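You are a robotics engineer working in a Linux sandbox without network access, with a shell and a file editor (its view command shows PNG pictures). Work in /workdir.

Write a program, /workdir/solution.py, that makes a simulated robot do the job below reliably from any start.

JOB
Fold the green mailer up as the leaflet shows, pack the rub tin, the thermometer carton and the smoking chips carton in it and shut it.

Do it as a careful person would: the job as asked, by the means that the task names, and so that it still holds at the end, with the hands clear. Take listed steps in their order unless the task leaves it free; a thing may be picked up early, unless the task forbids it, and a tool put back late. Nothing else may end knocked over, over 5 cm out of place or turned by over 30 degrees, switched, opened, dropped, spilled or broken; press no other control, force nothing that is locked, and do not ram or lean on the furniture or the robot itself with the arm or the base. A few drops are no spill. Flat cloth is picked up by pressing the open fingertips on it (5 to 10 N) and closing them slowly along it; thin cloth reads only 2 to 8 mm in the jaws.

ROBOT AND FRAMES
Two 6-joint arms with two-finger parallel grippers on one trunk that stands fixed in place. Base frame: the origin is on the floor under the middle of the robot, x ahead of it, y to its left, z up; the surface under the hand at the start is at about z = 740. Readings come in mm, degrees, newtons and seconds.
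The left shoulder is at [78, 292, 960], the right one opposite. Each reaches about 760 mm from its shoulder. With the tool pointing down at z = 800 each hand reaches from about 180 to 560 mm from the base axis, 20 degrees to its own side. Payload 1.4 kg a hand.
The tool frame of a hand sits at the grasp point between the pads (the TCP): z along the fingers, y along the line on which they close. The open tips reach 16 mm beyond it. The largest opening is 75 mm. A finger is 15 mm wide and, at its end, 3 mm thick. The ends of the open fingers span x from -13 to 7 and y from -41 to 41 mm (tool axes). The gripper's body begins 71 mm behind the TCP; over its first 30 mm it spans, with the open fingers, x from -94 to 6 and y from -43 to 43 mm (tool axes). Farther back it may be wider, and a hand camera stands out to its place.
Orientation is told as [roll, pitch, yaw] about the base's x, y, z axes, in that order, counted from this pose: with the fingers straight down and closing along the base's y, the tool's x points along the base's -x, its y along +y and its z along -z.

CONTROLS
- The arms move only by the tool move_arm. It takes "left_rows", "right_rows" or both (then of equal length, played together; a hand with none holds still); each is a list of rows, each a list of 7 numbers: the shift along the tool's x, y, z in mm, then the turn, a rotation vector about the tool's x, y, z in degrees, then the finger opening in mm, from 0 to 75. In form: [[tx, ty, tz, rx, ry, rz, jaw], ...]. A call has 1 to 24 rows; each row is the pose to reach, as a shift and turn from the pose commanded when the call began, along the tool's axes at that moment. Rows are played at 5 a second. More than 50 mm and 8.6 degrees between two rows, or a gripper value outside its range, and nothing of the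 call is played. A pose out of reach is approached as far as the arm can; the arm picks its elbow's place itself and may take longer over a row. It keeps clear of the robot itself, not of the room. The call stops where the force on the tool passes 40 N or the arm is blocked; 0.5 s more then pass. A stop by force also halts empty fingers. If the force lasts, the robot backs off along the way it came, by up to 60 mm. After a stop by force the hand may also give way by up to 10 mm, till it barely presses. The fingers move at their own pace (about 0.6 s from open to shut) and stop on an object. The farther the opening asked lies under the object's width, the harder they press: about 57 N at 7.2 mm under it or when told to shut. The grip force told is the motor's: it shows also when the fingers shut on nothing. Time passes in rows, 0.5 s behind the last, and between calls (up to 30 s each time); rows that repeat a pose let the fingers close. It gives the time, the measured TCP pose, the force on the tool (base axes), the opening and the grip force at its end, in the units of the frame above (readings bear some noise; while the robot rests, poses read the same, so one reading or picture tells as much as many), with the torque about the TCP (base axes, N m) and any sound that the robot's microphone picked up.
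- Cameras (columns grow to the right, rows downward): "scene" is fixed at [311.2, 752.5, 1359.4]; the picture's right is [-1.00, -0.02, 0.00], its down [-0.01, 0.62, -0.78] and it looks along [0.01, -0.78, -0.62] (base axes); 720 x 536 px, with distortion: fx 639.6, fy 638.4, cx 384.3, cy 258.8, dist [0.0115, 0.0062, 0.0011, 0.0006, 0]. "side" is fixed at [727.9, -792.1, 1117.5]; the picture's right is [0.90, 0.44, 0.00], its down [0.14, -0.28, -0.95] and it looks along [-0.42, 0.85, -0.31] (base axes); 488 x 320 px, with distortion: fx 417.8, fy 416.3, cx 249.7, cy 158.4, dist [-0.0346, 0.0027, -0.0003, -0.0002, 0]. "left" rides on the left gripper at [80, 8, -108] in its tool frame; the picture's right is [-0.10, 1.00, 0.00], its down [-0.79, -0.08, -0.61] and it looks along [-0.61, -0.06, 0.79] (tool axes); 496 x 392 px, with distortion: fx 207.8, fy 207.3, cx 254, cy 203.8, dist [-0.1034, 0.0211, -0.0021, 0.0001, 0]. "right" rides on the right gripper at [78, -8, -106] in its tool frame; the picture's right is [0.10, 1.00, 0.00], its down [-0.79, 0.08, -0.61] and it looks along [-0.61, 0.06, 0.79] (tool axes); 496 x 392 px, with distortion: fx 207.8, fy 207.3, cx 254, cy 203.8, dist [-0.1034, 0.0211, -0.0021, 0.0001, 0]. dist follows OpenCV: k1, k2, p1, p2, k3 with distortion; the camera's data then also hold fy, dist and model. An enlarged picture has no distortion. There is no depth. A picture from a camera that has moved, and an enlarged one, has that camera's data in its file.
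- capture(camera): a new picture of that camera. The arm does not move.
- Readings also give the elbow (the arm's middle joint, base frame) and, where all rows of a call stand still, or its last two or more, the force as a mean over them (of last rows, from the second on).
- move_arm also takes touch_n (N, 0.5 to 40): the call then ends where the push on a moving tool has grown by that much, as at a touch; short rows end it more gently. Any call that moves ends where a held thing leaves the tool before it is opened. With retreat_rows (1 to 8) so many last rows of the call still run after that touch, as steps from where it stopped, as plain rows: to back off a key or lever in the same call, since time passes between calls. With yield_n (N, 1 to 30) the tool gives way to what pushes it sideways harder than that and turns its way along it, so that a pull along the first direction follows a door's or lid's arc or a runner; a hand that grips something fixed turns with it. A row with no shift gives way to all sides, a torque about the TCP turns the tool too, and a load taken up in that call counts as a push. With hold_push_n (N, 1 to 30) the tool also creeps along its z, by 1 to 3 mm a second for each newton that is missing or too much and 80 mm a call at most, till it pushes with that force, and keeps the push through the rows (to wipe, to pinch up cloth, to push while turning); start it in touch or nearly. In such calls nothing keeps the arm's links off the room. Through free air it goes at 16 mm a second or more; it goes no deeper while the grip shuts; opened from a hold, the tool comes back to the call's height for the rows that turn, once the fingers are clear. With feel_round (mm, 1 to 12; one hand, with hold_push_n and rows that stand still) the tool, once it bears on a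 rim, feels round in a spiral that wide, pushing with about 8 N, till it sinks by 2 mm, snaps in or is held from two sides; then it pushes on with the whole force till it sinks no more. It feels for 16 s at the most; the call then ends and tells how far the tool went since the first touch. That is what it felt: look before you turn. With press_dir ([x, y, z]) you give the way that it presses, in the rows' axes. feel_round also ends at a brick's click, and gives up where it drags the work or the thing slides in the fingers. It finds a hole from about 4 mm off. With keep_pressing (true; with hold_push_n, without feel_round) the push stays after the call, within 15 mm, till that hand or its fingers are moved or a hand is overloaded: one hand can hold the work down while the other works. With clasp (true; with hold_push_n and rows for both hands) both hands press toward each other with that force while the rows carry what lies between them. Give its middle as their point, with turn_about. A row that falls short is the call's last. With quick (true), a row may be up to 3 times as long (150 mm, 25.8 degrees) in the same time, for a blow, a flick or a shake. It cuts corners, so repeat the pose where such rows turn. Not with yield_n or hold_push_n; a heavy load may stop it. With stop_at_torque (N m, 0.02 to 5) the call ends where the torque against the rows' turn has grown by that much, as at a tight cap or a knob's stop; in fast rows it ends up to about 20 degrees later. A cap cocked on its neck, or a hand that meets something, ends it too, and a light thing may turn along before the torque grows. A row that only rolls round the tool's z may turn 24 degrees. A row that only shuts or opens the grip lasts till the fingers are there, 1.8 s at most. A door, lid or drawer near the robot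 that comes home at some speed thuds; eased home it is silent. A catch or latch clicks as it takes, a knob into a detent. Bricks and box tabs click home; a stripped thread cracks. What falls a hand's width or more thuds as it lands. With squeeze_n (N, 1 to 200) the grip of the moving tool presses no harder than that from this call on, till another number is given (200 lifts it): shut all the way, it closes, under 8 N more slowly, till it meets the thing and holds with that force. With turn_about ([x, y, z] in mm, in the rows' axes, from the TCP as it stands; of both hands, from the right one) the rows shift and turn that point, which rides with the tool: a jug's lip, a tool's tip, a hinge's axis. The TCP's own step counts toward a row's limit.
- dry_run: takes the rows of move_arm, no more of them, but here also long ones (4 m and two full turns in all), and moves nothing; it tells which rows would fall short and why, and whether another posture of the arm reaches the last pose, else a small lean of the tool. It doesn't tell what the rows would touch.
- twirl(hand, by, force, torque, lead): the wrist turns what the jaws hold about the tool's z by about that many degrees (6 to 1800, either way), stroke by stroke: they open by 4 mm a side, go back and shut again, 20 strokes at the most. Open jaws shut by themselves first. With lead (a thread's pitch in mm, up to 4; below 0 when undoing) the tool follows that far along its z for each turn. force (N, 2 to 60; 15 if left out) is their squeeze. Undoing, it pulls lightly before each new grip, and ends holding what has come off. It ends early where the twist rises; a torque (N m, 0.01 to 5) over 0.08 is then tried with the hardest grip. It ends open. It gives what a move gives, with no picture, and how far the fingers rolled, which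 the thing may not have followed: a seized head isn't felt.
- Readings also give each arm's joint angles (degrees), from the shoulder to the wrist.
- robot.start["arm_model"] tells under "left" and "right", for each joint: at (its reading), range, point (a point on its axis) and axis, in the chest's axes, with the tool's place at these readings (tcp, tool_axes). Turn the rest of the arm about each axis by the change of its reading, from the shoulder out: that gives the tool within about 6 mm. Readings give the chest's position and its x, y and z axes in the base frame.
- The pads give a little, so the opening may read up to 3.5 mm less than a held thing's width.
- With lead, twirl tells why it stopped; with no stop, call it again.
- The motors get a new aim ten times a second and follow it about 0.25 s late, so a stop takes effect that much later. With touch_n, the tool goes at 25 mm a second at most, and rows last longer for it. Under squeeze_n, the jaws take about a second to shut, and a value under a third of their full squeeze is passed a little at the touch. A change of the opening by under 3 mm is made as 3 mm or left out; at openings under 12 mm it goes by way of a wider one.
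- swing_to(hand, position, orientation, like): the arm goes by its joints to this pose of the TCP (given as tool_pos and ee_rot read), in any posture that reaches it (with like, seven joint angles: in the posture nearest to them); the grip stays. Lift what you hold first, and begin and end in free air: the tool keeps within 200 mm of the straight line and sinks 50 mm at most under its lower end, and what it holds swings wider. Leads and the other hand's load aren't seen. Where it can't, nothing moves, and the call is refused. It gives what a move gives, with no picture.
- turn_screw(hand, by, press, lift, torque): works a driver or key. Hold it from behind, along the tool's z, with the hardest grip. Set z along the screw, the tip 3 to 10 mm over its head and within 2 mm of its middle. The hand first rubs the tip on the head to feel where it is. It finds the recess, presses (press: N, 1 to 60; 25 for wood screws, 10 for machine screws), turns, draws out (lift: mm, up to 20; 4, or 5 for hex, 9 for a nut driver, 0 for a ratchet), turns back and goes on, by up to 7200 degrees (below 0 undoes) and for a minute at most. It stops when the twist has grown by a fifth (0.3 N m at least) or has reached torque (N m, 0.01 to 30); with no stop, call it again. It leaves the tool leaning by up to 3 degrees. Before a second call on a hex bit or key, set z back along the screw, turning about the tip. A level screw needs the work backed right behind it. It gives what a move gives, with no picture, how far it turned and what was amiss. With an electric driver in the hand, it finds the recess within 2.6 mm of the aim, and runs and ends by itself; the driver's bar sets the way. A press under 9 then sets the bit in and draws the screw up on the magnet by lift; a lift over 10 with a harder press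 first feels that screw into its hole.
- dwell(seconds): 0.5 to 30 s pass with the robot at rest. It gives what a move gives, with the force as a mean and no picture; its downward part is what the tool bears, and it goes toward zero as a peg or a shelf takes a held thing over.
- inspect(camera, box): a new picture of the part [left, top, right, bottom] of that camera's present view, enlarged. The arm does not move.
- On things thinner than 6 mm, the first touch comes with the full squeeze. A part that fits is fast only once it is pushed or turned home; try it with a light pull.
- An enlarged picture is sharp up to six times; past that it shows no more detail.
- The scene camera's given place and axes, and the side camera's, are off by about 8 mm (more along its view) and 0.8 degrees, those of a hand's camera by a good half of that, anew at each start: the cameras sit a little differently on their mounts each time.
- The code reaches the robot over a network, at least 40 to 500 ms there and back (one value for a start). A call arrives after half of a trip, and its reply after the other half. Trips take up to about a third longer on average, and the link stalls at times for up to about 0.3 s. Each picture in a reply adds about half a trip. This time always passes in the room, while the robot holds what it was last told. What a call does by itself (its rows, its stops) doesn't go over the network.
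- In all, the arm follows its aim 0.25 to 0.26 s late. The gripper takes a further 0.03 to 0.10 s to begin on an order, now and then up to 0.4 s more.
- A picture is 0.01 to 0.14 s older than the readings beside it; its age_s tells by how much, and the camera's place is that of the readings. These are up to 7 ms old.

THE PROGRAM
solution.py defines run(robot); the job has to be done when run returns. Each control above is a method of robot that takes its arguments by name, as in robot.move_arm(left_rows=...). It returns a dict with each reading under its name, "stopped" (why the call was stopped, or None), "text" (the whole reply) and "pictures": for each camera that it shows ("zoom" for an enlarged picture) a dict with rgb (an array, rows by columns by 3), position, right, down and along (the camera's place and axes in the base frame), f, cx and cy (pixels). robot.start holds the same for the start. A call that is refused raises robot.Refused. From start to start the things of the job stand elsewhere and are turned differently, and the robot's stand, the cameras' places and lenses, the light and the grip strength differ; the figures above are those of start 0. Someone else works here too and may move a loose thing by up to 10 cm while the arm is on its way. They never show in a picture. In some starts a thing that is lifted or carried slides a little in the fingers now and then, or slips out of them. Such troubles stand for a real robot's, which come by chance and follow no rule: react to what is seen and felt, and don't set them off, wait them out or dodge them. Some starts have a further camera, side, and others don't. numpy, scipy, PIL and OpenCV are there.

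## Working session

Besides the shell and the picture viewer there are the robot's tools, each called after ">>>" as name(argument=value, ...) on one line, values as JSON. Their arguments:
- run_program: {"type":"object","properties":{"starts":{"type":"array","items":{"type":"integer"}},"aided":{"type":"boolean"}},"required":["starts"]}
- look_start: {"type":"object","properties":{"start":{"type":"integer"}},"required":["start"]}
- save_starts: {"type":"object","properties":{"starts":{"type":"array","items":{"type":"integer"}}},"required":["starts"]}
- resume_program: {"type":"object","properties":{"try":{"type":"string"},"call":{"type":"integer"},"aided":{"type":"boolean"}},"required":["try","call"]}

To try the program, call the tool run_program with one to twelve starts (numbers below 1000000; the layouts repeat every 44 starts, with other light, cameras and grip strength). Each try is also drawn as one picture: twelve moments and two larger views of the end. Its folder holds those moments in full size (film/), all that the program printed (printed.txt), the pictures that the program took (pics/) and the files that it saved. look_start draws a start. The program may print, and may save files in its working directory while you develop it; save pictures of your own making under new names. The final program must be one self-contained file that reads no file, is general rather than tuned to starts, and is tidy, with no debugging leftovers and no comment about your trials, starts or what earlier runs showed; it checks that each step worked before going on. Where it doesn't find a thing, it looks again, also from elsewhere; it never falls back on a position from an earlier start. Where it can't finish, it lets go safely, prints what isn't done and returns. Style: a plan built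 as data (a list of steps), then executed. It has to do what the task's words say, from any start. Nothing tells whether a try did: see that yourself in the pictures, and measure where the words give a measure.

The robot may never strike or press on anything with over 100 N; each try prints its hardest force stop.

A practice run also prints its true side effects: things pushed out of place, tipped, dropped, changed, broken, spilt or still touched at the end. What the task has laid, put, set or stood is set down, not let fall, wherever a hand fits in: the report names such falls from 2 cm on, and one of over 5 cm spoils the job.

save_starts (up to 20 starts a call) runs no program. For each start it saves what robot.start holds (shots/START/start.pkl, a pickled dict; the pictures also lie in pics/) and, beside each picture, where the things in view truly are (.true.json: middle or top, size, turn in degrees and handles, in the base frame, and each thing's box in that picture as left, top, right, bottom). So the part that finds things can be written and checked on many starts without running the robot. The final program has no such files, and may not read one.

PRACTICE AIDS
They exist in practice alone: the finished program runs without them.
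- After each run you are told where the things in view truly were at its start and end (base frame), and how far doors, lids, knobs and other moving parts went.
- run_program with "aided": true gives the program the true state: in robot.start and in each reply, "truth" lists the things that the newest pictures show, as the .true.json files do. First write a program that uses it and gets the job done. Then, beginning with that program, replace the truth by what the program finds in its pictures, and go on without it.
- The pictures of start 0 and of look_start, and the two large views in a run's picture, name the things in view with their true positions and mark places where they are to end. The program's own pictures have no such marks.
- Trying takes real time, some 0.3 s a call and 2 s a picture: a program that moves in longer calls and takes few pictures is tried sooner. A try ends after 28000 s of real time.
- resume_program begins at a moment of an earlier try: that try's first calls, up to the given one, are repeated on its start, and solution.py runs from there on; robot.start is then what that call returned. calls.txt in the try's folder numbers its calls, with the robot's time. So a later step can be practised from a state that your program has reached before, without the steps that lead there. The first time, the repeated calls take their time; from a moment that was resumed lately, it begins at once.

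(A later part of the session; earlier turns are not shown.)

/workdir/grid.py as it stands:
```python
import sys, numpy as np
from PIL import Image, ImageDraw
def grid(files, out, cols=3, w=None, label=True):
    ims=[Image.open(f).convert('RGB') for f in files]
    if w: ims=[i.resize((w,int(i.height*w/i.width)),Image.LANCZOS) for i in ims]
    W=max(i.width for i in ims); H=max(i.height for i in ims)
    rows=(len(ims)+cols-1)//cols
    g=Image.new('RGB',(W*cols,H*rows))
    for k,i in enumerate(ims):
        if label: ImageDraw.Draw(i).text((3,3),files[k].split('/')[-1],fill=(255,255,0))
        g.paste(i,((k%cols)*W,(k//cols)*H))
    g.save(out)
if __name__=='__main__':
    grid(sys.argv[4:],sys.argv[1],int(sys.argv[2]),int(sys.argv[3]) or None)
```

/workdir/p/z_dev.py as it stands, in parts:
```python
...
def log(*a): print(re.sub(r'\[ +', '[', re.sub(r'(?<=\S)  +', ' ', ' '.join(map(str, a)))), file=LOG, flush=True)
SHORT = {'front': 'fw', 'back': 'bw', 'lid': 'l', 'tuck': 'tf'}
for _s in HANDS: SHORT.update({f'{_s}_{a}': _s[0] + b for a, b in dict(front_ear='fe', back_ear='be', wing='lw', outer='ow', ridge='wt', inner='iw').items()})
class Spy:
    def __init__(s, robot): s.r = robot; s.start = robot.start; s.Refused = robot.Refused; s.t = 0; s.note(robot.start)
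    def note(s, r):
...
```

>>> run_program(starts=[0,12,20,22,24,2,10,35], aided=true)

```text
start 0: the program ran to its end; ended at 36 s after 27 calls; force stops 0; side effects: none; picture: runs/046_start0/film.png
truly, at the start (base frame, mm): green mailer middle [237.0, -20.0, 741.0], turned -95.0 degrees; rub tin middle [345.0, 331.0, 748.0], turned 16.0 degrees; green mailer inside top [241.0, -20.0, 743.0], turned -95.0 degrees; thermometer carton middle [254.0, -349.0, 748.0], turned 124.0 degrees; smoking chips carton middle [482.0, 179.0, 748.0], turned 145.0 degrees; green mailer right back ear middle [313.0, -140.0, 741.0], turned to 0.0 degrees (shut 90.0, open 0.0); green mailer right outer wall middle [226.0, -148.0, 741.0], turned to -0.0 degrees (shut 90.0, open 0.0); green mailer right wall top middle [223.0, -187.0, 741.0], turned to -0.0 degrees (shut 90.0, open 0.0); green mailer right lid wing middle [399.0, -142.0, 741.0], turned to 0.0 degrees (shut 90.0, open 0.0); green mailer left inner wall middle [255.0, 185.0, 741.0], turned to -0.0 degrees (shut 90.0, open 0.0); green mailer left wall top middle [252.0, 147.0, 741.0], turned to -0.0 degrees (shut 90.0, open 0.0); green mailer back wall middle [324.0, -27.0, 741.0], turned to -0.0 degrees (shut 90.0, open 0.0); green mailer right inner wall middle [219.0, -225.0, 741.0], turned to -0.0 degrees (shut 90.0, open 0.0); green mailer left outer wall middle [248.0, 109.0, 741.0], turned to -0.0 degrees (shut 90.0, open 0.0); green mailer left back ear middle [332.0, 85.0, 741.0], turned to 0.0 degrees (shut 90.0, open 0.0); green mailer lid middle [409.0, -35.0, 741.0], turned to -0.0 degrees (shut 90.0, open 0.0)
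truly, at the end (base frame, mm): green mailer middle [237.0, -20.0, 741.0], turned -95.0 degrees; rub tin middle [345.0, 331.0, 748.0], turned 16.0 degrees; green mailer inside top [241.0, -20.0, 743.0], turned -95.0 degrees; thermometer carton middle [254.0, -349.0, 748.0], turned 124.0 degrees; smoking chips carton middle [482.0, 179.0, 748.0], turned 145.0 degrees; green mailer right lid wing middle [399.0, -142.0, 741.0], turned to 0.0 degrees (shut 90.0, open 0.0); green mailer right back ear middle [313.0, -140.0, 741.0], turned to 0.0 degrees (shut 90.0, open 0.0); green mailer left inner wall middle [255.0, 185.0, 741.0], turned to -0.0 degrees (shut 90.0, open 0.0); green mailer right inner wall middle [219.0, -225.0, 741.0], turned to -0.0 degrees (shut 90.0, open 0.0); green mailer right wall top middle [223.0, -187.0, 741.0], turned to -0.0 degrees (shut 90.0, open 0.0); green mailer left wall top middle [252.0, 147.0, 741.0], turned to -0.0 degrees (shut 90.0, open 0.0); green mailer left back ear middle [332.0, 85.0, 741.0], turned to 0.0 degrees (shut 90.0, open 0.0); green mailer right outer wall middle [226.0, -148.0, 741.0], turned to -0.0 degrees (shut 90.0, open 0.0); green mailer left lid wing middle [417.0, 73.0, 741.0], turned to 0.0 degrees (shut 90.0, open 0.0); green mailer left outer wall middle [248.0, 109.0, 741.0], turned to -0.0 degrees (shut 90.0, open 0.0); green mailer lid middle [409.0, -35.0, 741.0], turned to -0.0 degrees (shut 90.0, open 0.0)
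truly, parts that move: green mailer right back ear turns from 90 (shut) to 0 (open) degrees: 0 at the start, 0 to 0 on the way, 0 at the end; green mailer right outer wall turns from 90 (shut) to 0 (open) degrees: -0 at the start, -0 to -0 on the way, -0 at the end; green mailer right wall top turns from 90 (shut) to 0 (open) degrees: -0 at the start, -0 to -0 on the way, -0 at the end; green mailer right lid wing turns from 90 (shut) to 0 (open) degrees: 0 at the start, 0 to 0 on the way, 0 at the end; green mailer left inner wall turns from 90 (shut) to 0 (open) degrees: -0 at the start, -0 to -0 on the way, -0 at the end; green mailer left wall top turns from 90 (shut) to 0 (open) degrees: -0 at the start, -0 to -0 on the way, -0 at the end; green mailer back wall turns from 90 (shut) to 0 (open) degrees: -0 at the start, -0 to -0 on the way, -0 at the end; green mailer right inner wall turns from 90 (shut) to 0 (open) degrees: -0 at the start, -0 to -0 on the way, -0 at the end

start 12: the program ran to its end; ended at 30 s after 27 calls; force stops 0; side effects: none; picture: runs/046_start12/film.png
truly, at the start (base frame, mm): green mailer middle [333.0, 211.0, 741.0], turned -126.0 degrees; rub tin middle [553.0, 440.0, 748.0], turned 155.0 degrees; green mailer inside top [336.0, 209.0, 743.0], turned -126.0 degrees; thermometer carton middle [495.0, -204.0, 748.0], turned -110.0 degrees; smoking chips carton middle [253.0, 457.0, 748.0], turned 98.0 degrees; green mailer left front ear middle [330.0, 353.0, 741.0], turned to -0.0 degrees (shut 90.0, open 0.0); green mailer right wall top middle [235.0, 75.0, 741.0], turned to -0.0 degrees (shut 90.0, open 0.0); green mailer right inner wall middle [213.0, 45.0, 741.0], turned to -0.0 degrees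 (shut 90.0, open 0.0); green mailer right outer wall middle [258.0, 107.0, 741.0], turned to -0.0 degrees (shut 90.0, open 0.0); green mailer right back ear middle [336.0, 70.0, 741.0], turned to 0.0 degrees (shut 90.0, open 0.0); green mailer left outer wall middle [409.0, 316.0, 741.0], turned to -0.0 degrees (shut 90.0, open 0.0); green mailer left wall top middle [432.0, 347.0, 741.0], turned to -0.0 degrees (shut 90.0, open 0.0); green mailer left inner wall middle [454.0, 378.0, 741.0], turned to -0.0 degrees (shut 90.0, open 0.0); green mailer front wall middle [263.0, 262.0, 741.0], turned to 0.0 degrees (shut 90.0, open 0.0); green mailer right front ear middle [198.0, 170.0, 741.0], turned to -0.0 degrees (shut 90.0, open 0.0); green mailer right lid wing middle [409.0, 23.0, 741.0], turned to 0.0 degrees (shut 90.0, open 0.0)
truly, at the end (base frame, mm): green mailer middle [333.0, 211.0, 741.0], turned -126.0 degrees; rub tin middle [553.0, 440.0, 748.0], turned 155.0 degrees; green mailer inside top [336.0, 209.0, 743.0], turned -126.0 degrees; thermometer carton middle [495.0, -204.0, 748.0], turned -110.0 degrees; smoking chips carton middle [253.0, 457.0, 748.0], turned 98.0 degrees; green mailer back wall middle [404.0, 160.0, 741.0], turned to -0.0 degrees (shut 90.0, open 0.0); green mailer front wall middle [263.0, 262.0, 741.0], turned to 0.0 degrees (shut 90.0, open 0.0); green mailer left outer wall middle [409.0, 316.0, 741.0], turned to -0.0 degrees (shut 90.0, open 0.0); green mailer left back ear middle [469.0, 252.0, 741.0], turned to 0.0 degrees (shut 90.0, open 0.0); green mailer left front ear middle [330.0, 353.0, 741.0], turned to -0.0 degrees (shut 90.0, open 0.0); green mailer left wall top middle [432.0, 347.0, 741.0], turned to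 -0.0 degrees (shut 90.0, open 0.0); green mailer right outer wall middle [258.0, 107.0, 741.0], turned to -0.0 degrees (shut 90.0, open 0.0); green mailer right back ear middle [336.0, 70.0, 741.0], turned to 0.0 degrees (shut 90.0, open 0.0); green mailer lid middle [473.0, 110.0, 741.0], turned to -0.0 degrees (shut 90.0, open 0.0); green mailer right front ear middle [198.0, 170.0, 741.0], turned to -0.0 degrees (shut 90.0, open 0.0); green mailer left inner wall middle [454.0, 378.0, 741.0], turned to -0.0 degrees (shut 90.0, open 0.0)
truly, parts that move: green mailer left front ear turns from 90 (shut) to 0 (open) degrees: -0 at the start, -0 to -0 on the way, -0 at the end; green mailer right wall top turns from 90 (shut) to 0 (open) degrees: -0 at the start, -0 to -0 on the way, -0 at the end; green mailer right inner wall turns from 90 (shut) to 0 (open) degrees: -0 at the start, -0 to -0 on the way, -0 at the end; green mailer right outer wall turns from 90 (shut) to 0 (open) degrees: -0 at the start, -0 to -0 on the way, -0 at the end; green mailer right back ear turns from 90 (shut) to 0 (open) degrees: 0 at the start, 0 to 0 on the way, 0 at the end; green mailer left outer wall turns from 90 (shut) to 0 (open) degrees: -0 at the start, -0 to -0 on the way, -0 at the end; green mailer left wall top turns from 90 (shut) to 0 (open) degrees: -0 at the start, -0 to -0 on the way, -0 at the end; green mailer left inner wall turns from 90 (shut) to 0 (open) degrees: -0 at the start, -0 to -0 on the way, -0 at the end

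start 20: the program ran to its end; ended at 31 s after 27 calls; force stops 0; side effects: none; picture: runs/046_start20/film.png
truly, at the start (base frame, mm): green mailer middle [420.0, -9.0, 741.0], turned 91.0 degrees; rub tin middle [220.0, 265.0, 748.0], turned -161.0 degrees; green mailer inside top [416.0, -10.0, 743.0], turned 91.0 degrees; thermometer carton middle [340.0, -394.0, 748.0], turned -120.0 degrees; smoking chips carton middle [392.0, 338.0, 748.0], turned 57.0 degrees; green mailer right back ear middle [332.0, 101.0, 741.0], turned to 0.0 degrees (shut 90.0, open 0.0); green mailer right lid wing middle [246.0, 94.0, 741.0], turned to 0.0 degrees (shut 90.0, open 0.0); green mailer left lid wing middle [252.0, -122.0, 741.0], turned to 0.0 degrees (shut 90.0, open 0.0); green mailer lid middle [248.0, -14.0, 741.0], turned to -0.0 degrees (shut 90.0, open 0.0); green mailer right wall top middle [416.0, 158.0, 741.0], turned to -0.0 degrees (shut 90.0, open 0.0); green mailer right outer wall middle [417.0, 120.0, 741.0], turned to -0.0 degrees (shut 90.0, open 0.0); green mailer left back ear middle [338.0, -124.0, 741.0], turned to 0.0 degrees (shut 90.0, open 0.0); green mailer back wall middle [333.0, -12.0, 741.0], turned to -0.0 degrees (shut 90.0, open 0.0); green mailer right inner wall middle [415.0, 196.0, 741.0], turned to -0.0 degrees (shut 90.0, open 0.0); green mailer tuck flap middle [166.0, -16.0, 741.0], turned to -0.0 degrees (shut 90.0, open 0.0); green mailer left outer wall middle [424.0, -138.0, 741.0], turned to -0.0 degrees (shut 90.0, open 0.0)
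truly, at the end (base frame, mm): green mailer middle [420.0, -9.0, 741.0], turned 91.0 degrees; rub tin middle [220.0, 265.0, 748.0], turned -161.0 degrees; green mailer inside top [416.0, -10.0, 743.0], turned 91.0 degrees; thermometer carton middle [340.0, -394.0, 748.0], turned -120.0 degrees; smoking chips carton middle [392.0, 338.0, 748.0], turned 57.0 degrees; green mailer left inner wall middle [426.0, -215.0, 741.0], turned to -0.0 degrees (shut 90.0, open 0.0); green mailer right inner wall middle [415.0, 196.0, 741.0], turned to -0.0 degrees (shut 90.0, open 0.0); green mailer left wall top middle [425.0, -177.0, 741.0], turned to -0.0 degrees (shut 90.0, open 0.0); green mailer right wall top middle [416.0, 158.0, 741.0], turned to -0.0 degrees (shut 90.0, open 0.0); green mailer left outer wall middle [424.0, -138.0, 741.0], turned to -0.0 degrees (shut 90.0, open 0.0); green mailer left back ear middle [338.0, -124.0, 741.0], turned to 0.0 degrees (shut 90.0, open 0.0); green mailer right outer wall middle [417.0, 120.0, 741.0], turned to -0.0 degrees (shut 90.0, open 0.0); green mailer right back ear middle [332.0, 101.0, 741.0], turned to 0.0 degrees (shut 90.0, open 0.0); green mailer left lid wing middle [252.0, -122.0, 741.0], turned to 0.0 degrees (shut 90.0, open 0.0); green mailer left front ear middle [509.0, -120.0, 741.0], turned to -0.0 degrees (shut 90.0, open 0.0); green mailer right lid wing middle [246.0, 94.0, 741.0], turned to 0.0 degrees (shut 90.0, open 0.0)
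truly, parts that move: green mailer right back ear turns from 90 (shut) to 0 (open) degrees: 0 at the start, 0 to 0 on the way, 0 at the end; green mailer right lid wing turns from 90 (shut) to 0 (open) degrees: 0 at the start, 0 to 0 on the way, 0 at the end; green mailer left lid wing turns from 90 (shut) to 0 (open) degrees: 0 at the start, 0 to 0 on the way, 0 at the end; green mailer lid turns from 90 (shut) to 0 (open) degrees: -0 at the start, -0 to -0 on the way, -0 at the end; green mailer right wall top turns from 90 (shut) to 0 (open) degrees: -0 at the start, -0 to -0 on the way, -0 at the end; green mailer right outer wall turns from 90 (shut) to 0 (open) degrees: -0 at the start, -0 to -0 on the way, -0 at the end; green mailer left back ear turns from 90 (shut) to 0 (open) degrees: 0 at the start, 0 to 0 on the way, 0 at the end; green mailer back wall turns from 90 (shut) to 0 (open) degrees: -0 at the start, -0 to -0 on the way, -0 at the end

start 22: the program ran to its end; ended at 41 s after 27 calls; force stops 0; side effects: none; picture: runs/046_start22/film.png
truly, at the start (base frame, mm): green mailer middle [248.0, -113.0, 741.0], turned -98.0 degrees; rub tin middle [295.0, 186.0, 748.0], turned -101.0 degrees; green mailer inside top [251.0, -114.0, 743.0], turned -98.0 degrees; thermometer carton middle [338.0, -496.0, 748.0], turned 59.0 degrees; smoking chips carton middle [401.0, 115.0, 748.0], turned 87.0 degrees; green mailer left outer wall middle [265.0, 15.0, 741.0], turned to -0.0 degrees (shut 90.0, open 0.0); green mailer right back ear middle [317.0, -237.0, 741.0], turned to 0.0 degrees (shut 90.0, open 0.0); green mailer left wall top middle [271.0, 53.0, 741.0], turned to -0.0 degrees (shut 90.0, open 0.0);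 green mailer left inner wall middle [276.0, 91.0, 741.0], turned to -0.0 degrees (shut 90.0, open 0.0); green mailer left back ear middle [348.0, -13.0, 741.0], turned to 0.0 degrees (shut 90.0, open 0.0); green mailer right lid wing middle [402.0, -244.0, 741.0], turned to 0.0 degrees (shut 90.0, open 0.0); green mailer right outer wall middle [230.0, -241.0, 741.0], turned to -0.0 degrees (shut 90.0, open 0.0); green mailer left front ear middle [178.0, 10.0, 741.0], turned to -0.0 degrees (shut 90.0, open 0.0); green mailer right wall top middle [224.0, -279.0, 741.0], turned to -0.0 degrees (shut 90.0, open 0.0); green mailer back wall middle [334.0, -125.0, 741.0], turned to -0.0 degrees (shut 90.0, open 0.0); green mailer right inner wall middle [219.0, -317.0, 741.0], turned to -0.0 degrees (shut 90.0, open 0.0)
truly, at the end (base frame, mm): green mailer middle [248.0, -113.0, 741.0], turned -98.0 degrees; rub tin middle [295.0, 186.0, 748.0], turned -101.0 degrees; green mailer inside top [251.0, -114.0, 743.0], turned -98.0 degrees; thermometer carton middle [338.0, -496.0, 748.0], turned 59.0 degrees; smoking chips carton middle [401.0, 115.0, 748.0], turned 87.0 degrees; green mailer right lid wing middle [402.0, -244.0, 741.0], turned to 0.0 degrees (shut 90.0, open 0.0); green mailer right back ear middle [317.0, -237.0, 741.0], turned to 0.0 degrees (shut 90.0, open 0.0); green mailer lid middle [418.0, -137.0, 741.0], turned to -0.0 degrees (shut 90.0, open 0.0); green mailer back wall middle [334.0, -125.0, 741.0], turned to -0.0 degrees (shut 90.0, open 0.0); green mailer right outer wall middle [230.0, -241.0, 741.0], turned to -0.0 degrees (shut 90.0, open 0.0); green mailer tuck flap middle [499.0, -148.0, 741.0], turned to -0.0 degrees (shut 90.0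, open 0.0); green mailer right wall top middle [224.0, -279.0, 741.0], turned to -0.0 degrees (shut 90.0, open 0.0); green mailer left inner wall middle [276.0, 91.0, 741.0], turned to -0.0 degrees (shut 90.0, open 0.0); green mailer right inner wall middle [219.0, -317.0, 741.0], turned to -0.0 degrees (shut 90.0, open 0.0); green mailer left wall top middle [271.0, 53.0, 741.0], turned to -0.0 degrees (shut 90.0, open 0.0); green mailer left lid wing middle [433.0, -30.0, 741.0], turned to 0.0 degrees (shut 90.0, open 0.0)
truly, parts that move: green mailer left outer wall turns from 90 (shut) to 0 (open) degrees: -0 at the start, -0 to -0 on the way, -0 at the end; green mailer right back ear turns from 90 (shut) to 0 (open) degrees: 0 at the start, 0 to 0 on the way, 0 at the end; green mailer left wall top turns from 90 (shut) to 0 (open) degrees: -0 at the start, -0 to -0 on the way, -0 at the end; green mailer left inner wall turns from 90 (shut) to 0 (open) degrees: -0 at the start, -0 to -0 on the way, -0 at the end; green mailer left back ear turns from 90 (shut) to 0 (open) degrees: 0 at the start, 0 to 0 on the way, 0 at the end; green mailer right lid wing turns from 90 (shut) to 0 (open) degrees: 0 at the start, 0 to 0 on the way, 0 at the end; green mailer right outer wall turns from 90 (shut) to 0 (open) degrees: -0 at the start, -0 to -0 on the way, -0 at the end; green mailer left front ear turns from 90 (shut) to 0 (open) degrees: -0 at the start, -0 to -0 on the way, -0 at the end

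start 24: the program ran to its end; ended at 34 s after 27 calls; force stops 0; side effects: none; picture: runs/046_start24/film.png
truly, at the start (base frame, mm): green mailer middle [549.0, -114.0, 741.0], turned 69.0 degrees; rub tin middle [469.0, 206.0, 748.0], turned 4.0 degrees; green mailer inside top [546.0, -112.0, 743.0], turned 69.0 degrees; thermometer carton middle [534.0, -365.0, 748.0], turned -149.0 degrees; smoking chips carton middle [516.0, 309.0, 748.0], turned 35.0 degrees; green mailer left lid wing middle [351.0, -154.0, 741.0], turned to 0.0 degrees (shut 90.0, open 0.0); green mailer left back ear middle [429.0, -189.0, 741.0], turned to 0.0 degrees (shut 90.0, open 0.0); green mailer tuck flap middle [312.0, -24.0, 741.0], turned to -0.0 degrees (shut 90.0, open 0.0); green mailer lid middle [388.0, -53.0, 741.0], turned to -0.0 degrees (shut 90.0, open 0.0); green mailer back wall middle [468.0, -83.0, 741.0], turned to -0.0 degrees (shut 90.0, open 0.0); green mailer left outer wall middle [504.0, -234.0, 741.0], turned to -0.0 degrees (shut 90.0, open 0.0); green mailer left wall top middle [490.0, -271.0, 741.0], turned to -0.0 degrees (shut 90.0, open 0.0); green mailer left inner wall middle [476.0, -306.0, 741.0], turned to -0.0 degrees (shut 90.0, open 0.0); green mailer right lid wing middle [427.0, 48.0, 741.0], turned to 0.0 degrees (shut 90.0, open 0.0); green mailer right back ear middle [509.0, 22.0, 741.0], turned to 0.0 degrees (shut 90.0, open 0.0); green mailer left front ear middle [589.0, -250.0, 741.0], turned to -0.0 degrees (shut 90.0, open 0.0)
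truly, at the end (base frame, mm): green mailer middle [549.0, -114.0, 741.0], turned 69.0 degrees; rub tin middle [469.0, 206.0, 748.0], turned 4.0 degrees; green mailer inside top [546.0, -112.0, 743.0], turned 69.0 degrees; thermometer carton middle [534.0, -365.0, 748.0], turned -149.0 degrees; smoking chips carton middle [516.0, 309.0, 748.0], turned 35.0 degrees; green mailer left back ear middle [429.0, -189.0, 741.0], turned to 0.0 degrees (shut 90.0, open 0.0); green mailer left lid wing middle [351.0, -154.0, 741.0], turned to 0.0 degrees (shut 90.0, open 0.0); green mailer left wall top middle [490.0, -271.0, 741.0], turned to -0.0 degrees (shut 90.0, open 0.0); green mailer left inner wall middle [476.0, -306.0, 741.0], turned to -0.0 degrees (shut 90.0, open 0.0); green mailer left outer wall middle [504.0, -234.0, 741.0], turned to -0.0 degrees (shut 90.0, open 0.0); green mailer back wall middle [468.0, -83.0, 741.0], turned to -0.0 degrees (shut 90.0, open 0.0); green mailer lid middle [388.0, -53.0, 741.0], turned to -0.0 degrees (shut 90.0, open 0.0); green mailer right lid wing middle [427.0, 48.0, 741.0], turned to 0.0 degrees (shut 90.0, open 0.0); green mailer tuck flap middle [312.0, -24.0, 741.0], turned to -0.0 degrees (shut 90.0, open 0.0); green mailer left front ear middle [589.0, -250.0, 741.0], turned to -0.0 degrees (shut 90.0, open 0.0); green mailer right back ear middle [509.0, 22.0, 741.0], turned to 0.0 degrees (shut 90.0, open 0.0)
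truly, parts that move: green mailer left lid wing turns from 90 (shut) to 0 (open) degrees: 0 at the start, 0 to 0 on the way, 0 at the end; green mailer left back ear turns from 90 (shut) to 0 (open) degrees: 0 at the start, 0 to 0 on the way, 0 at the end; green mailer tuck flap turns from 90 (shut) to 0 (open) degrees: -0 at the start, -0 to -0 on the way, -0 at the end; green mailer lid turns from 90 (shut) to 0 (open) degrees: -0 at the start, -0 to -0 on the way, -0 at the end; green mailer back wall turns from 90 (shut) to 0 (open) degrees: -0 at the start, -0 to -0 on the way, -0 at the end; green mailer left outer wall turns from 90 (shut) to 0 (open) degrees: -0 at the start, -0 to -0 on the way, -0 at the end; green mailer left wall top turns from 90 (shut) to 0 (open) degrees: -0 at the start, -0 to -0 on the way, -0 at the end; green mailer left inner wall turns from 90 (shut) to 0 (open) degrees: -0 at the start, -0 to -0 on the way, -0 at the end

start 2: the program ran to its end; ended at 34 s after 27 calls; force stops 0; side effects: none; picture: runs/046_start2/film.png
truly, at the start (base frame, mm): green mailer middle [379.0, -186.0, 741.0], turned -87.0 degrees; rub tin middle [635.0, 91.0, 748.0], turned 36.0 degrees; green mailer inside top [383.0, -186.0, 743.0], turned -87.0 degrees; thermometer carton middle [522.0, -478.0, 748.0], turned -112.0 degrees; smoking chips carton middle [507.0, 61.0, 748.0], turned -121.0 degrees; green mailer right front ear middle [299.0, -303.0, 741.0], turned to -0.0 degrees (shut 90.0, open 0.0); green mailer right outer wall middle [386.0, -315.0, 741.0], turned to -0.0 degrees (shut 90.0, open 0.0); green mailer right wall top middle [388.0, -353.0, 741.0], turned to -0.0 degrees (shut 90.0, open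 0.0); green mailer right inner wall middle [390.0, -391.0, 741.0], turned to -0.0 degrees (shut 90.0, open 0.0); green mailer front wall middle [292.0, -191.0, 741.0], turned to 0.0 degrees (shut 90.0, open 0.0); green mailer right back ear middle [470.0, -294.0, 741.0], turned to 0.0 degrees (shut 90.0, open 0.0); green mailer back wall middle [466.0, -181.0, 741.0], turned to -0.0 degrees (shut 90.0, open 0.0); green mailer left front ear middle [287.0, -78.0, 741.0], turned to -0.0 degrees (shut 90.0, open 0.0); control knob middle [545.0, 488.0, 756.0], turned -65.0 degrees; green mailer right lid wing middle [556.0, -285.0, 741.0], turned to 0.0 degrees (shut 90.0, open 0.0); green mailer left outer wall middle [372.0, -57.0, 741.0], turned to -0.0 degrees (shut 90.0, open 0.0)
truly, at the end (base frame, mm): green mailer middle [379.0, -186.0, 741.0], turned -87.0 degrees; rub tin middle [635.0, 91.0, 748.0], turned 36.0 degrees; green mailer inside top [383.0, -186.0, 743.0], turned -87.0 degrees; thermometer carton middle [522.0, -478.0, 748.0], turned -112.0 degrees; smoking chips carton middle [507.0, 61.0, 748.0], turned -121.0 degrees; green mailer front wall middle [292.0, -191.0, 741.0], turned to 0.0 degrees (shut 90.0, open 0.0); green mailer right outer wall middle [386.0, -315.0, 741.0], turned to -0.0 degrees (shut 90.0, open 0.0); green mailer right front ear middle [299.0, -303.0, 741.0], turned to -0.0 degrees (shut 90.0, open 0.0); green mailer back wall middle [466.0, -181.0, 741.0], turned to -0.0 degrees (shut 90.0, open 0.0); green mailer right back ear middle [470.0, -294.0, 741.0], turned to 0.0 degrees (shut 90.0, open 0.0); green mailer right wall top middle [388.0, -353.0, 741.0], turned to -0.0 degrees (shut 90.0, open 0.0); green mailer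 left front ear middle [287.0, -78.0, 741.0], turned to -0.0 degrees (shut 90.0, open 0.0); green mailer right inner wall middle [390.0, -391.0, 741.0], turned to -0.0 degrees (shut 90.0, open 0.0); green mailer left outer wall middle [372.0, -57.0, 741.0], turned to -0.0 degrees (shut 90.0, open 0.0); green mailer left back ear middle [458.0, -69.0, 741.0], turned to 0.0 degrees (shut 90.0, open 0.0); green mailer lid middle [551.0, -177.0, 741.0], turned to -0.0 degrees (shut 90.0, open 0.0)
truly, parts that move: green mailer right front ear turns from 90 (shut) to 0 (open) degrees: -0 at the start, -0 to -0 on the way, -0 at the end; green mailer right outer wall turns from 90 (shut) to 0 (open) degrees: -0 at the start, -0 to -0 on the way, -0 at the end; green mailer right wall top turns from 90 (shut) to 0 (open) degrees: -0 at the start, -0 to -0 on the way, -0 at the end; green mailer right inner wall turns from 90 (shut) to 0 (open) degrees: -0 at the start, -0 to -0 on the way, -0 at the end; green mailer front wall turns from 90 (shut) to 0 (open) degrees: 0 at the start, 0 to 0 on the way, 0 at the end; green mailer right back ear turns from 90 (shut) to 0 (open) degrees: 0 at the start, 0 to 0 on the way, 0 at the end; green mailer back wall turns from 90 (shut) to 0 (open) degrees: -0 at the start, -0 to -0 on the way, -0 at the end; green mailer left front ear turns from 90 (shut) to 0 (open) degrees: -0 at the start, -0 to -0 on the way, -0 at the end

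start 10: the program ran to its end; ended at 35 s after 27 calls; force stops 0; side effects: none; picture: runs/046_start10/film.png
truly, at the start (base frame, mm): green mailer middle [321.0, 66.0, 741.0], turned -118.0 degrees; rub tin middle [374.0, 375.0, 748.0], turned -114.0 degrees; green mailer inside top [324.0, 64.0, 743.0], turned -118.0 degrees; thermometer carton middle [447.0, -229.0, 748.0], turned -98.0 degrees; smoking chips carton middle [542.0, 378.0, 748.0], turned -64.0 degrees; green mailer right outer wall middle [261.0, -49.0, 741.0], turned to -0.0 degrees (shut 90.0, open 0.0); green mailer right wall top middle [243.0, -83.0, 741.0], turned to -0.0 degrees (shut 90.0, open 0.0); green mailer left front ear middle [297.0, 205.0, 741.0], turned to -0.0 degrees (shut 90.0, open 0.0); green mailer right front ear middle [193.0, 5.0, 741.0], turned to -0.0 degrees (shut 90.0, open 0.0); green mailer left inner wall middle [416.0, 248.0, 741.0], turned to -0.0 degrees (shut 90.0, open 0.0); green mailer left wall top middle [398.0, 214.0, 741.0], turned to -0.0 degrees (shut 90.0, open 0.0); green mailer right back ear middle [344.0, -74.0, 741.0], turned to 0.0 degrees (shut 90.0, open 0.0); green mailer left outer wall middle [380.0, 180.0, 741.0], turned to -0.0 degrees (shut 90.0, open 0.0); green mailer right inner wall middle [226.0, -117.0, 741.0], turned to -0.0 degrees (shut 90.0, open 0.0); green mailer front wall middle [244.0, 106.0, 741.0], turned to 0.0 degrees (shut 90.0, open 0.0); green mailer back wall middle [398.0, 25.0, 741.0], turned to -0.0 degrees (shut 90.0, open 0.0)
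truly, at the end (base frame, mm): green mailer middle [321.0, 66.0, 741.0], turned -118.0 degrees; rub tin middle [374.0, 375.0, 748.0], turned -114.0 degrees; green mailer inside top [324.0, 64.0, 743.0], turned -118.0 degrees; thermometer carton middle [447.0, -229.0, 748.0], turned -98.0 degrees; smoking chips carton middle [542.0, 378.0, 748.0], turned -64.0 degrees; green mailer left wall top middle [398.0, 214.0, 741.0], turned to -0.0 degrees (shut 90.0, open 0.0); green mailer left inner wall middle [416.0, 248.0, 741.0], turned to -0.0 degrees (shut 90.0, open 0.0); green mailer left outer wall middle [380.0, 180.0, 741.0], turned to -0.0 degrees (shut 90.0, open 0.0); green mailer left front ear middle [297.0, 205.0, 741.0], turned to -0.0 degrees (shut 90.0, open 0.0); green mailer right lid wing middle [423.0, -110.0, 741.0], turned to 0.0 degrees (shut 90.0, open 0.0); green mailer left back ear middle [449.0, 126.0, 741.0], turned to 0.0 degrees (shut 90.0, open 0.0); green mailer right back ear middle [344.0, -74.0, 741.0], turned to 0.0 degrees (shut 90.0, open 0.0); green mailer right inner wall middle [226.0, -117.0, 741.0], turned to -0.0 degrees (shut 90.0, open 0.0); green mailer front wall middle [244.0, 106.0, 741.0], turned to 0.0 degrees (shut 90.0, open 0.0); green mailer right wall top middle [243.0, -83.0, 741.0], turned to -0.0 degrees (shut 90.0, open 0.0); green mailer right outer wall middle [261.0, -49.0, 741.0], turned to -0.0 degrees (shut 90.0, open 0.0)
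truly, parts that move: green mailer right outer wall turns from 90 (shut) to 0 (open) degrees: -0 at the start, -0 to -0 on the way, -0 at the end; green mailer right wall top turns from 90 (shut) to 0 (open) degrees: -0 at the start, -0 to -0 on the way, -0 at the end; green mailer left front ear turns from 90 (shut) to 0 (open) degrees: -0 at the start, -0 to -0 on the way, -0 at the end; green mailer right front ear turns from 90 (shut) to 0 (open) degrees: -0 at the start, -0 to -0 on the way, -0 at the end; green mailer left inner wall turns from 90 (shut) to 0 (open) degrees: -0 at the start, -0 to -0 on the way, -0 at the end; green mailer left wall top turns from 90 (shut) to 0 (open) degrees: -0 at the start, -0 to -0 on the way, -0 at the end; green mailer right back ear turns from 90 (shut) to 0 (open) degrees: 0 at the start, 0 to 0 on the way, 0 at the end; green mailer left outer wall turns from 90 (shut) to 0 (open) degrees: -0 at the start, -0 to -0 on the way, -0 at the end

start 35: the program ran to its end; ended at 34 s after 27 calls; force stops 0; side effects: none; picture: runs/046_start35/film.png
truly, at the start (base frame, mm): green mailer middle [547.0, -136.0, 741.0], turned 109.0 degrees; rub tin middle [639.0, 146.0, 748.0], turned 28.0 degrees; green mailer inside top [543.0, -137.0, 743.0], turned 109.0 degrees; thermometer carton middle [445.0, -385.0, 748.0], turned -22.0 degrees; smoking chips carton middle [404.0, 158.0, 748.0], turned 112.0 degrees; green mailer tuck flap middle [306.0, -218.0, 741.0], turned to -0.0 degrees (shut 90.0, open 0.0); green mailer lid middle [383.0, -192.0, 741.0], turned to -0.0 degrees (shut 90.0, open 0.0); green mailer left lid wing middle [419.0, -294.0, 741.0], turned to 0.0 degrees (shut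 90.0, open 0.0); green mailer right lid wing middle [349.0, -89.0, 741.0], turned to 0.0 degrees (shut 90.0, open 0.0); green mailer back wall middle [464.0, -164.0, 741.0], turned to -0.0 degrees (shut 90.0, open 0.0); green mailer left back ear middle [502.0, -270.0, 741.0], turned to 0.0 degrees (shut 90.0, open 0.0); green mailer right back ear middle [429.0, -57.0, 741.0], turned to 0.0 degrees (shut 90.0, open 0.0); green mailer left outer wall middle [588.0, -258.0, 741.0], turned to -0.0 degrees (shut 90.0, open 0.0); control knob middle [545.0, 538.0, 756.0], turned -65.0 degrees; green mailer right outer wall middle [505.0, -14.0, 741.0], turned to -0.0 degrees (shut 90.0, open 0.0); green mailer left wall top middle [601.0, -295.0, 741.0], turned to -0.0 degrees (shut 90.0, open 0.0)
truly, at the end (base frame, mm): green mailer middle [547.0, -136.0, 741.0], turned 109.0 degrees; rub tin middle [639.0, 146.0, 748.0], turned 28.0 degrees; green mailer inside top [543.0, -137.0, 743.0], turned 109.0 degrees; thermometer carton middle [445.0, -385.0, 748.0], turned -22.0 degrees; smoking chips carton middle [404.0, 158.0, 748.0], turned 112.0 degrees; green mailer lid middle [383.0, -192.0, 741.0], turned to -0.0 degrees (shut 90.0, open 0.0); green mailer tuck flap middle [306.0, -218.0, 741.0], turned to -0.0 degrees (shut 90.0, open 0.0); green mailer left lid wing middle [419.0, -294.0, 741.0], turned to 0.0 degrees (shut 90.0, open 0.0); green mailer back wall middle [464.0, -164.0, 741.0], turned to -0.0 degrees (shut 90.0, open 0.0); green mailer left back ear middle [502.0, -270.0, 741.0], turned to 0.0 degrees (shut 90.0, open 0.0); green mailer right lid wing middle [349.0, -89.0, 741.0], turned to 0.0 degrees (shut 90.0, open 0.0); green mailer right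 back ear middle [429.0, -57.0, 741.0], turned to 0.0 degrees (shut 90.0, open 0.0); green mailer right inner wall middle [480.0, 59.0, 741.0], turned to -0.0 degrees (shut 90.0, open 0.0); green mailer left outer wall middle [588.0, -258.0, 741.0], turned to -0.0 degrees (shut 90.0, open 0.0); green mailer left wall top middle [601.0, -295.0, 741.0], turned to -0.0 degrees (shut 90.0, open 0.0); green mailer right wall top middle [493.0, 23.0, 741.0], turned to -0.0 degrees (shut 90.0, open 0.0)
truly, parts that move: green mailer tuck flap turns from 90 (shut) to 0 (open) degrees: -0 at the start, -0 to -0 on the way, -0 at the end; green mailer lid turns from 90 (shut) to 0 (open) degrees: -0 at the start, -0 to -0 on the way, -0 at the end; green mailer left lid wing turns from 90 (shut) to 0 (open) degrees: 0 at the start, 0 to 0 on the way, 0 at the end; green mailer right lid wing turns from 90 (shut) to 0 (open) degrees: 0 at the start, 0 to 0 on the way, 0 at the end; green mailer back wall turns from 90 (shut) to 0 (open) degrees: -0 at the start, -0 to -0 on the way, -0 at the end; green mailer left back ear turns from 90 (shut) to 0 (open) degrees: 0 at the start, 0 to 0 on the way, 0 at the end; green mailer right back ear turns from 90 (shut) to 0 (open) degrees: 0 at the start, 0 to 0 on the way, 0 at the end; green mailer left outer wall turns from 90 (shut) to 0 (open) degrees: -0 at the start, -0 to -0 on the way, -0 at the end
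```

```bash
cd /workdir; cat > lg.sh <<'E'
#!/bin/bash
# lg.sh [run number or -] [start or -] [grep -E pattern] [width]
cd /workdir; n=$1; [ -z "$n" -o "$n" = - ] && n=$(ls runs | tail -1 | cut -d_ -f1); s=$2; [ -z "$s" -o "$s" = - ] && s='*'
for d in runs/${n}_start$s; do echo "== $d"; grep -E "${3:-.}" $d/log.txt | cut -c1-${4:-190}; done
E
./lg.sh - - 'cal |things |leafl|TROU|CRASH|look s' 170 | sed 's/{.*//'; ls runs/046_start0/pics/*.png | tail -8 | tr '\n' ' '
```

```text
== runs/046_start0
  cal 8 [0.9 -0.7 -1.3 1. 0.2 0.5 -1.1 1.3 0.8 2.8 -0.9 -0.8 0.1 -0.1 -0.1 -1.7 2.7 -2.6 5. -1.1 -1.5 -0.4 -1.8 -12.5 0. 0. 0.2] rms 0.96 3.4
  look scene 414/27 e 3,1,-2 d 8,0,-2 
  look side 492/42 e 3,1,-2 d 5,-6,0 
## 2 find the things t=26.5 
  things the -5,-3,-1 smo 11,-7,-1 rub 14,-1,-2
  leaflet [666, 673, 658, 650, 664, 682]
== runs/046_start10
  cal 8 [2.1 -1.4 0.2 0.2 0.3 0.5 1.2 0.3 1.2 -3.7 1.5 0.5 0.1 -0.3 0. -0.7 1.7 -0.9 3.5 -0.3 0. 0.5 -2.3 -3.7 0.2 0.1 -0.2] rms 0.58 2.4
  look scene 474/85 e -2,-1,0 d -1,1,5 
  look side 446/168 e -2,-1,0 d 3,-2,7 
## 2 find the things t=26.0 
  things the -2,-2,0 smo 2,-1,-1 rub 1,0,0
  leaflet [663, 674, 642, 666, 645, 647]
== runs/046_start12
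  cal 8 [0.8 6. -0.4 -0. 0.5 -0.3 -1.9 -1.3 -2. -4.3 0.8 -0.4 -0.4 0.3 -0.1 -1. 1.4 -0.9 0.3 -0.8 -0.2 6.4 -2.2 -1.5 0.3 -0.1 -0.3] rms 0.63 1.9
  look scene 557/40 e 15,0,0 d 0,-15,16 
  look side 468/51 e 15,0,0 d 12,0,7 
## 2 find the things t=23.3 
  things the 10,-7,0 smo 16,1,-1 rub 19,-2,1
  leaflet [715, 760, 681, 710, 709, 704]
== runs/046_start2
  cal 8 [6.3 -2.3 -0.5 -0.2 1.2 -0.1 -0.1 -0.5 -1. -3. 2.8 -4.5 -0.3 -0.4 0.1 -0.1 0.7 -0.1 -0. 0.2 0. -3.5 -1.7 -0.6 -0.3 0. -0.2] rms 0.59 2.7
  look scene 388/191 e 6,-1,0 d -8,-16,7 
  look side 563/43 e 6,-1,0 d 6,-18,1 
## 2 find the things t=25.3 
  things the 8,-1,0 smo 2,5,1 rub 10,4,3
  leaflet [824, 857, 809, 832, 831, 851]
== runs/046_start20
  cal 8 [-3.1 -5. -0.2 1.1 0.8 -0.2 -0.5 0.9 -1.1 0.6 -2.9 -4. 0.1 -0.1 0.1 -0.1 1.8 -1.4 2.5 1.7 -2.8 0.9 4.5 3.3 -0.4 0.2 0.1] rms 0.7 2.2
  look scene 443/30 e 6,-5,0 d 15,-5,13 
  look side 509/41 e 6,-5,0 d 5,4,6 
## 2 find the things t=23.5 
  things the 0,-4,-1 smo 10,-2,-2 rub 7,0,0
  leaflet [708, 702, 680, 698, 698, 708]
== runs/046_start22
  cal 8 [-0.3 6.3 1. -0.4 1.9 -0.7 3.4 0.4 3.6 3.1 0.5 2.2 0.1 0.1 0.1 0.1 0.8 -0.3 2.4 1.6 2.2 3.6 -0.4 10.2 0.3 0.1 0.2] rms 0.73 2.5
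  look scene 412/78 e -3,-2,0 d 21,-4,7 
  look side 408/77 e -3,-2,0 d -7,3,9 
## 2 find the things t=29.2 
  things the -1,-2,0 smo -1,-2,-1 rub -2,-2,0
  leaflet [672, 675, 672, 688, 670, 681]
== runs/046_start24
  cal 8 [-7.1 -5.9 -0.9 1.7 0.8 0.6 -0.8 2.6 -0.6 -1.5 -5.5 -1. 0. -0. 0.5 -0.8 1.8 -1.2 3.5 -0.7 -1.3 0.5 1.9 9.8 0.1 0. -0.1] rms 0.84 3.4
  look scene 554/39 e 1,-6,-1 d 6,-22,27 
  look side 499/86 e 1,-6,-1 d -6,6,1 
## 2 find the things t=25.2 
  things the -5,-5,-1 smo 8,-5,-2 rub 7,-7,-3
  leaflet [0, 887, 583, 907, 870, 504]
== runs/046_start35
  cal 8 [4.7 6.1 -0.9 -0.3 0.9 0.6 0.7 -0. 0.3 -2.1 -3.6 3.7 0.3 -0.1 0.3 -1. 0.8 0.3 1.8 -1.7 3.7 -0.1 1.7 0.8 0.2 0.4 0.1] rms 0.61 2.0
  look scene 94/289 e 0,-1,-1 d -22,7,-3 
  look side 547/41 e 0,-1,-1 d 3,-7,-4 
## 2 find the things t=25.5 
  things the -4,2,-1 smo -5,4,-2 rub 28,-10,-1
  leaflet [786, 801, 823, 800, 787, 813]
runs/046_start0/pics/021_scene.png runs/046_start0/pics/022_side.png runs/046_start0/pics/024_left.png runs/046_start0/pics/025_right.png runs/046_start0/pics/026_scene.png runs/046_start0/pics/027_side.png runs/046_start0/pics/029_left.png runs/046_start0/pics/030_right.png 
```

```bash
cd /workdir; python3 grid.py v/g.png 4 470 runs/046_start35/pics/021_scene.png runs/046_start24/pics/026_scene.png runs/046_start24/pics/03{0,0}_right.png runs/046_start10/pics/{029_left,030_right,027_side,026_scene}.png
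```

```text
(no output)
```

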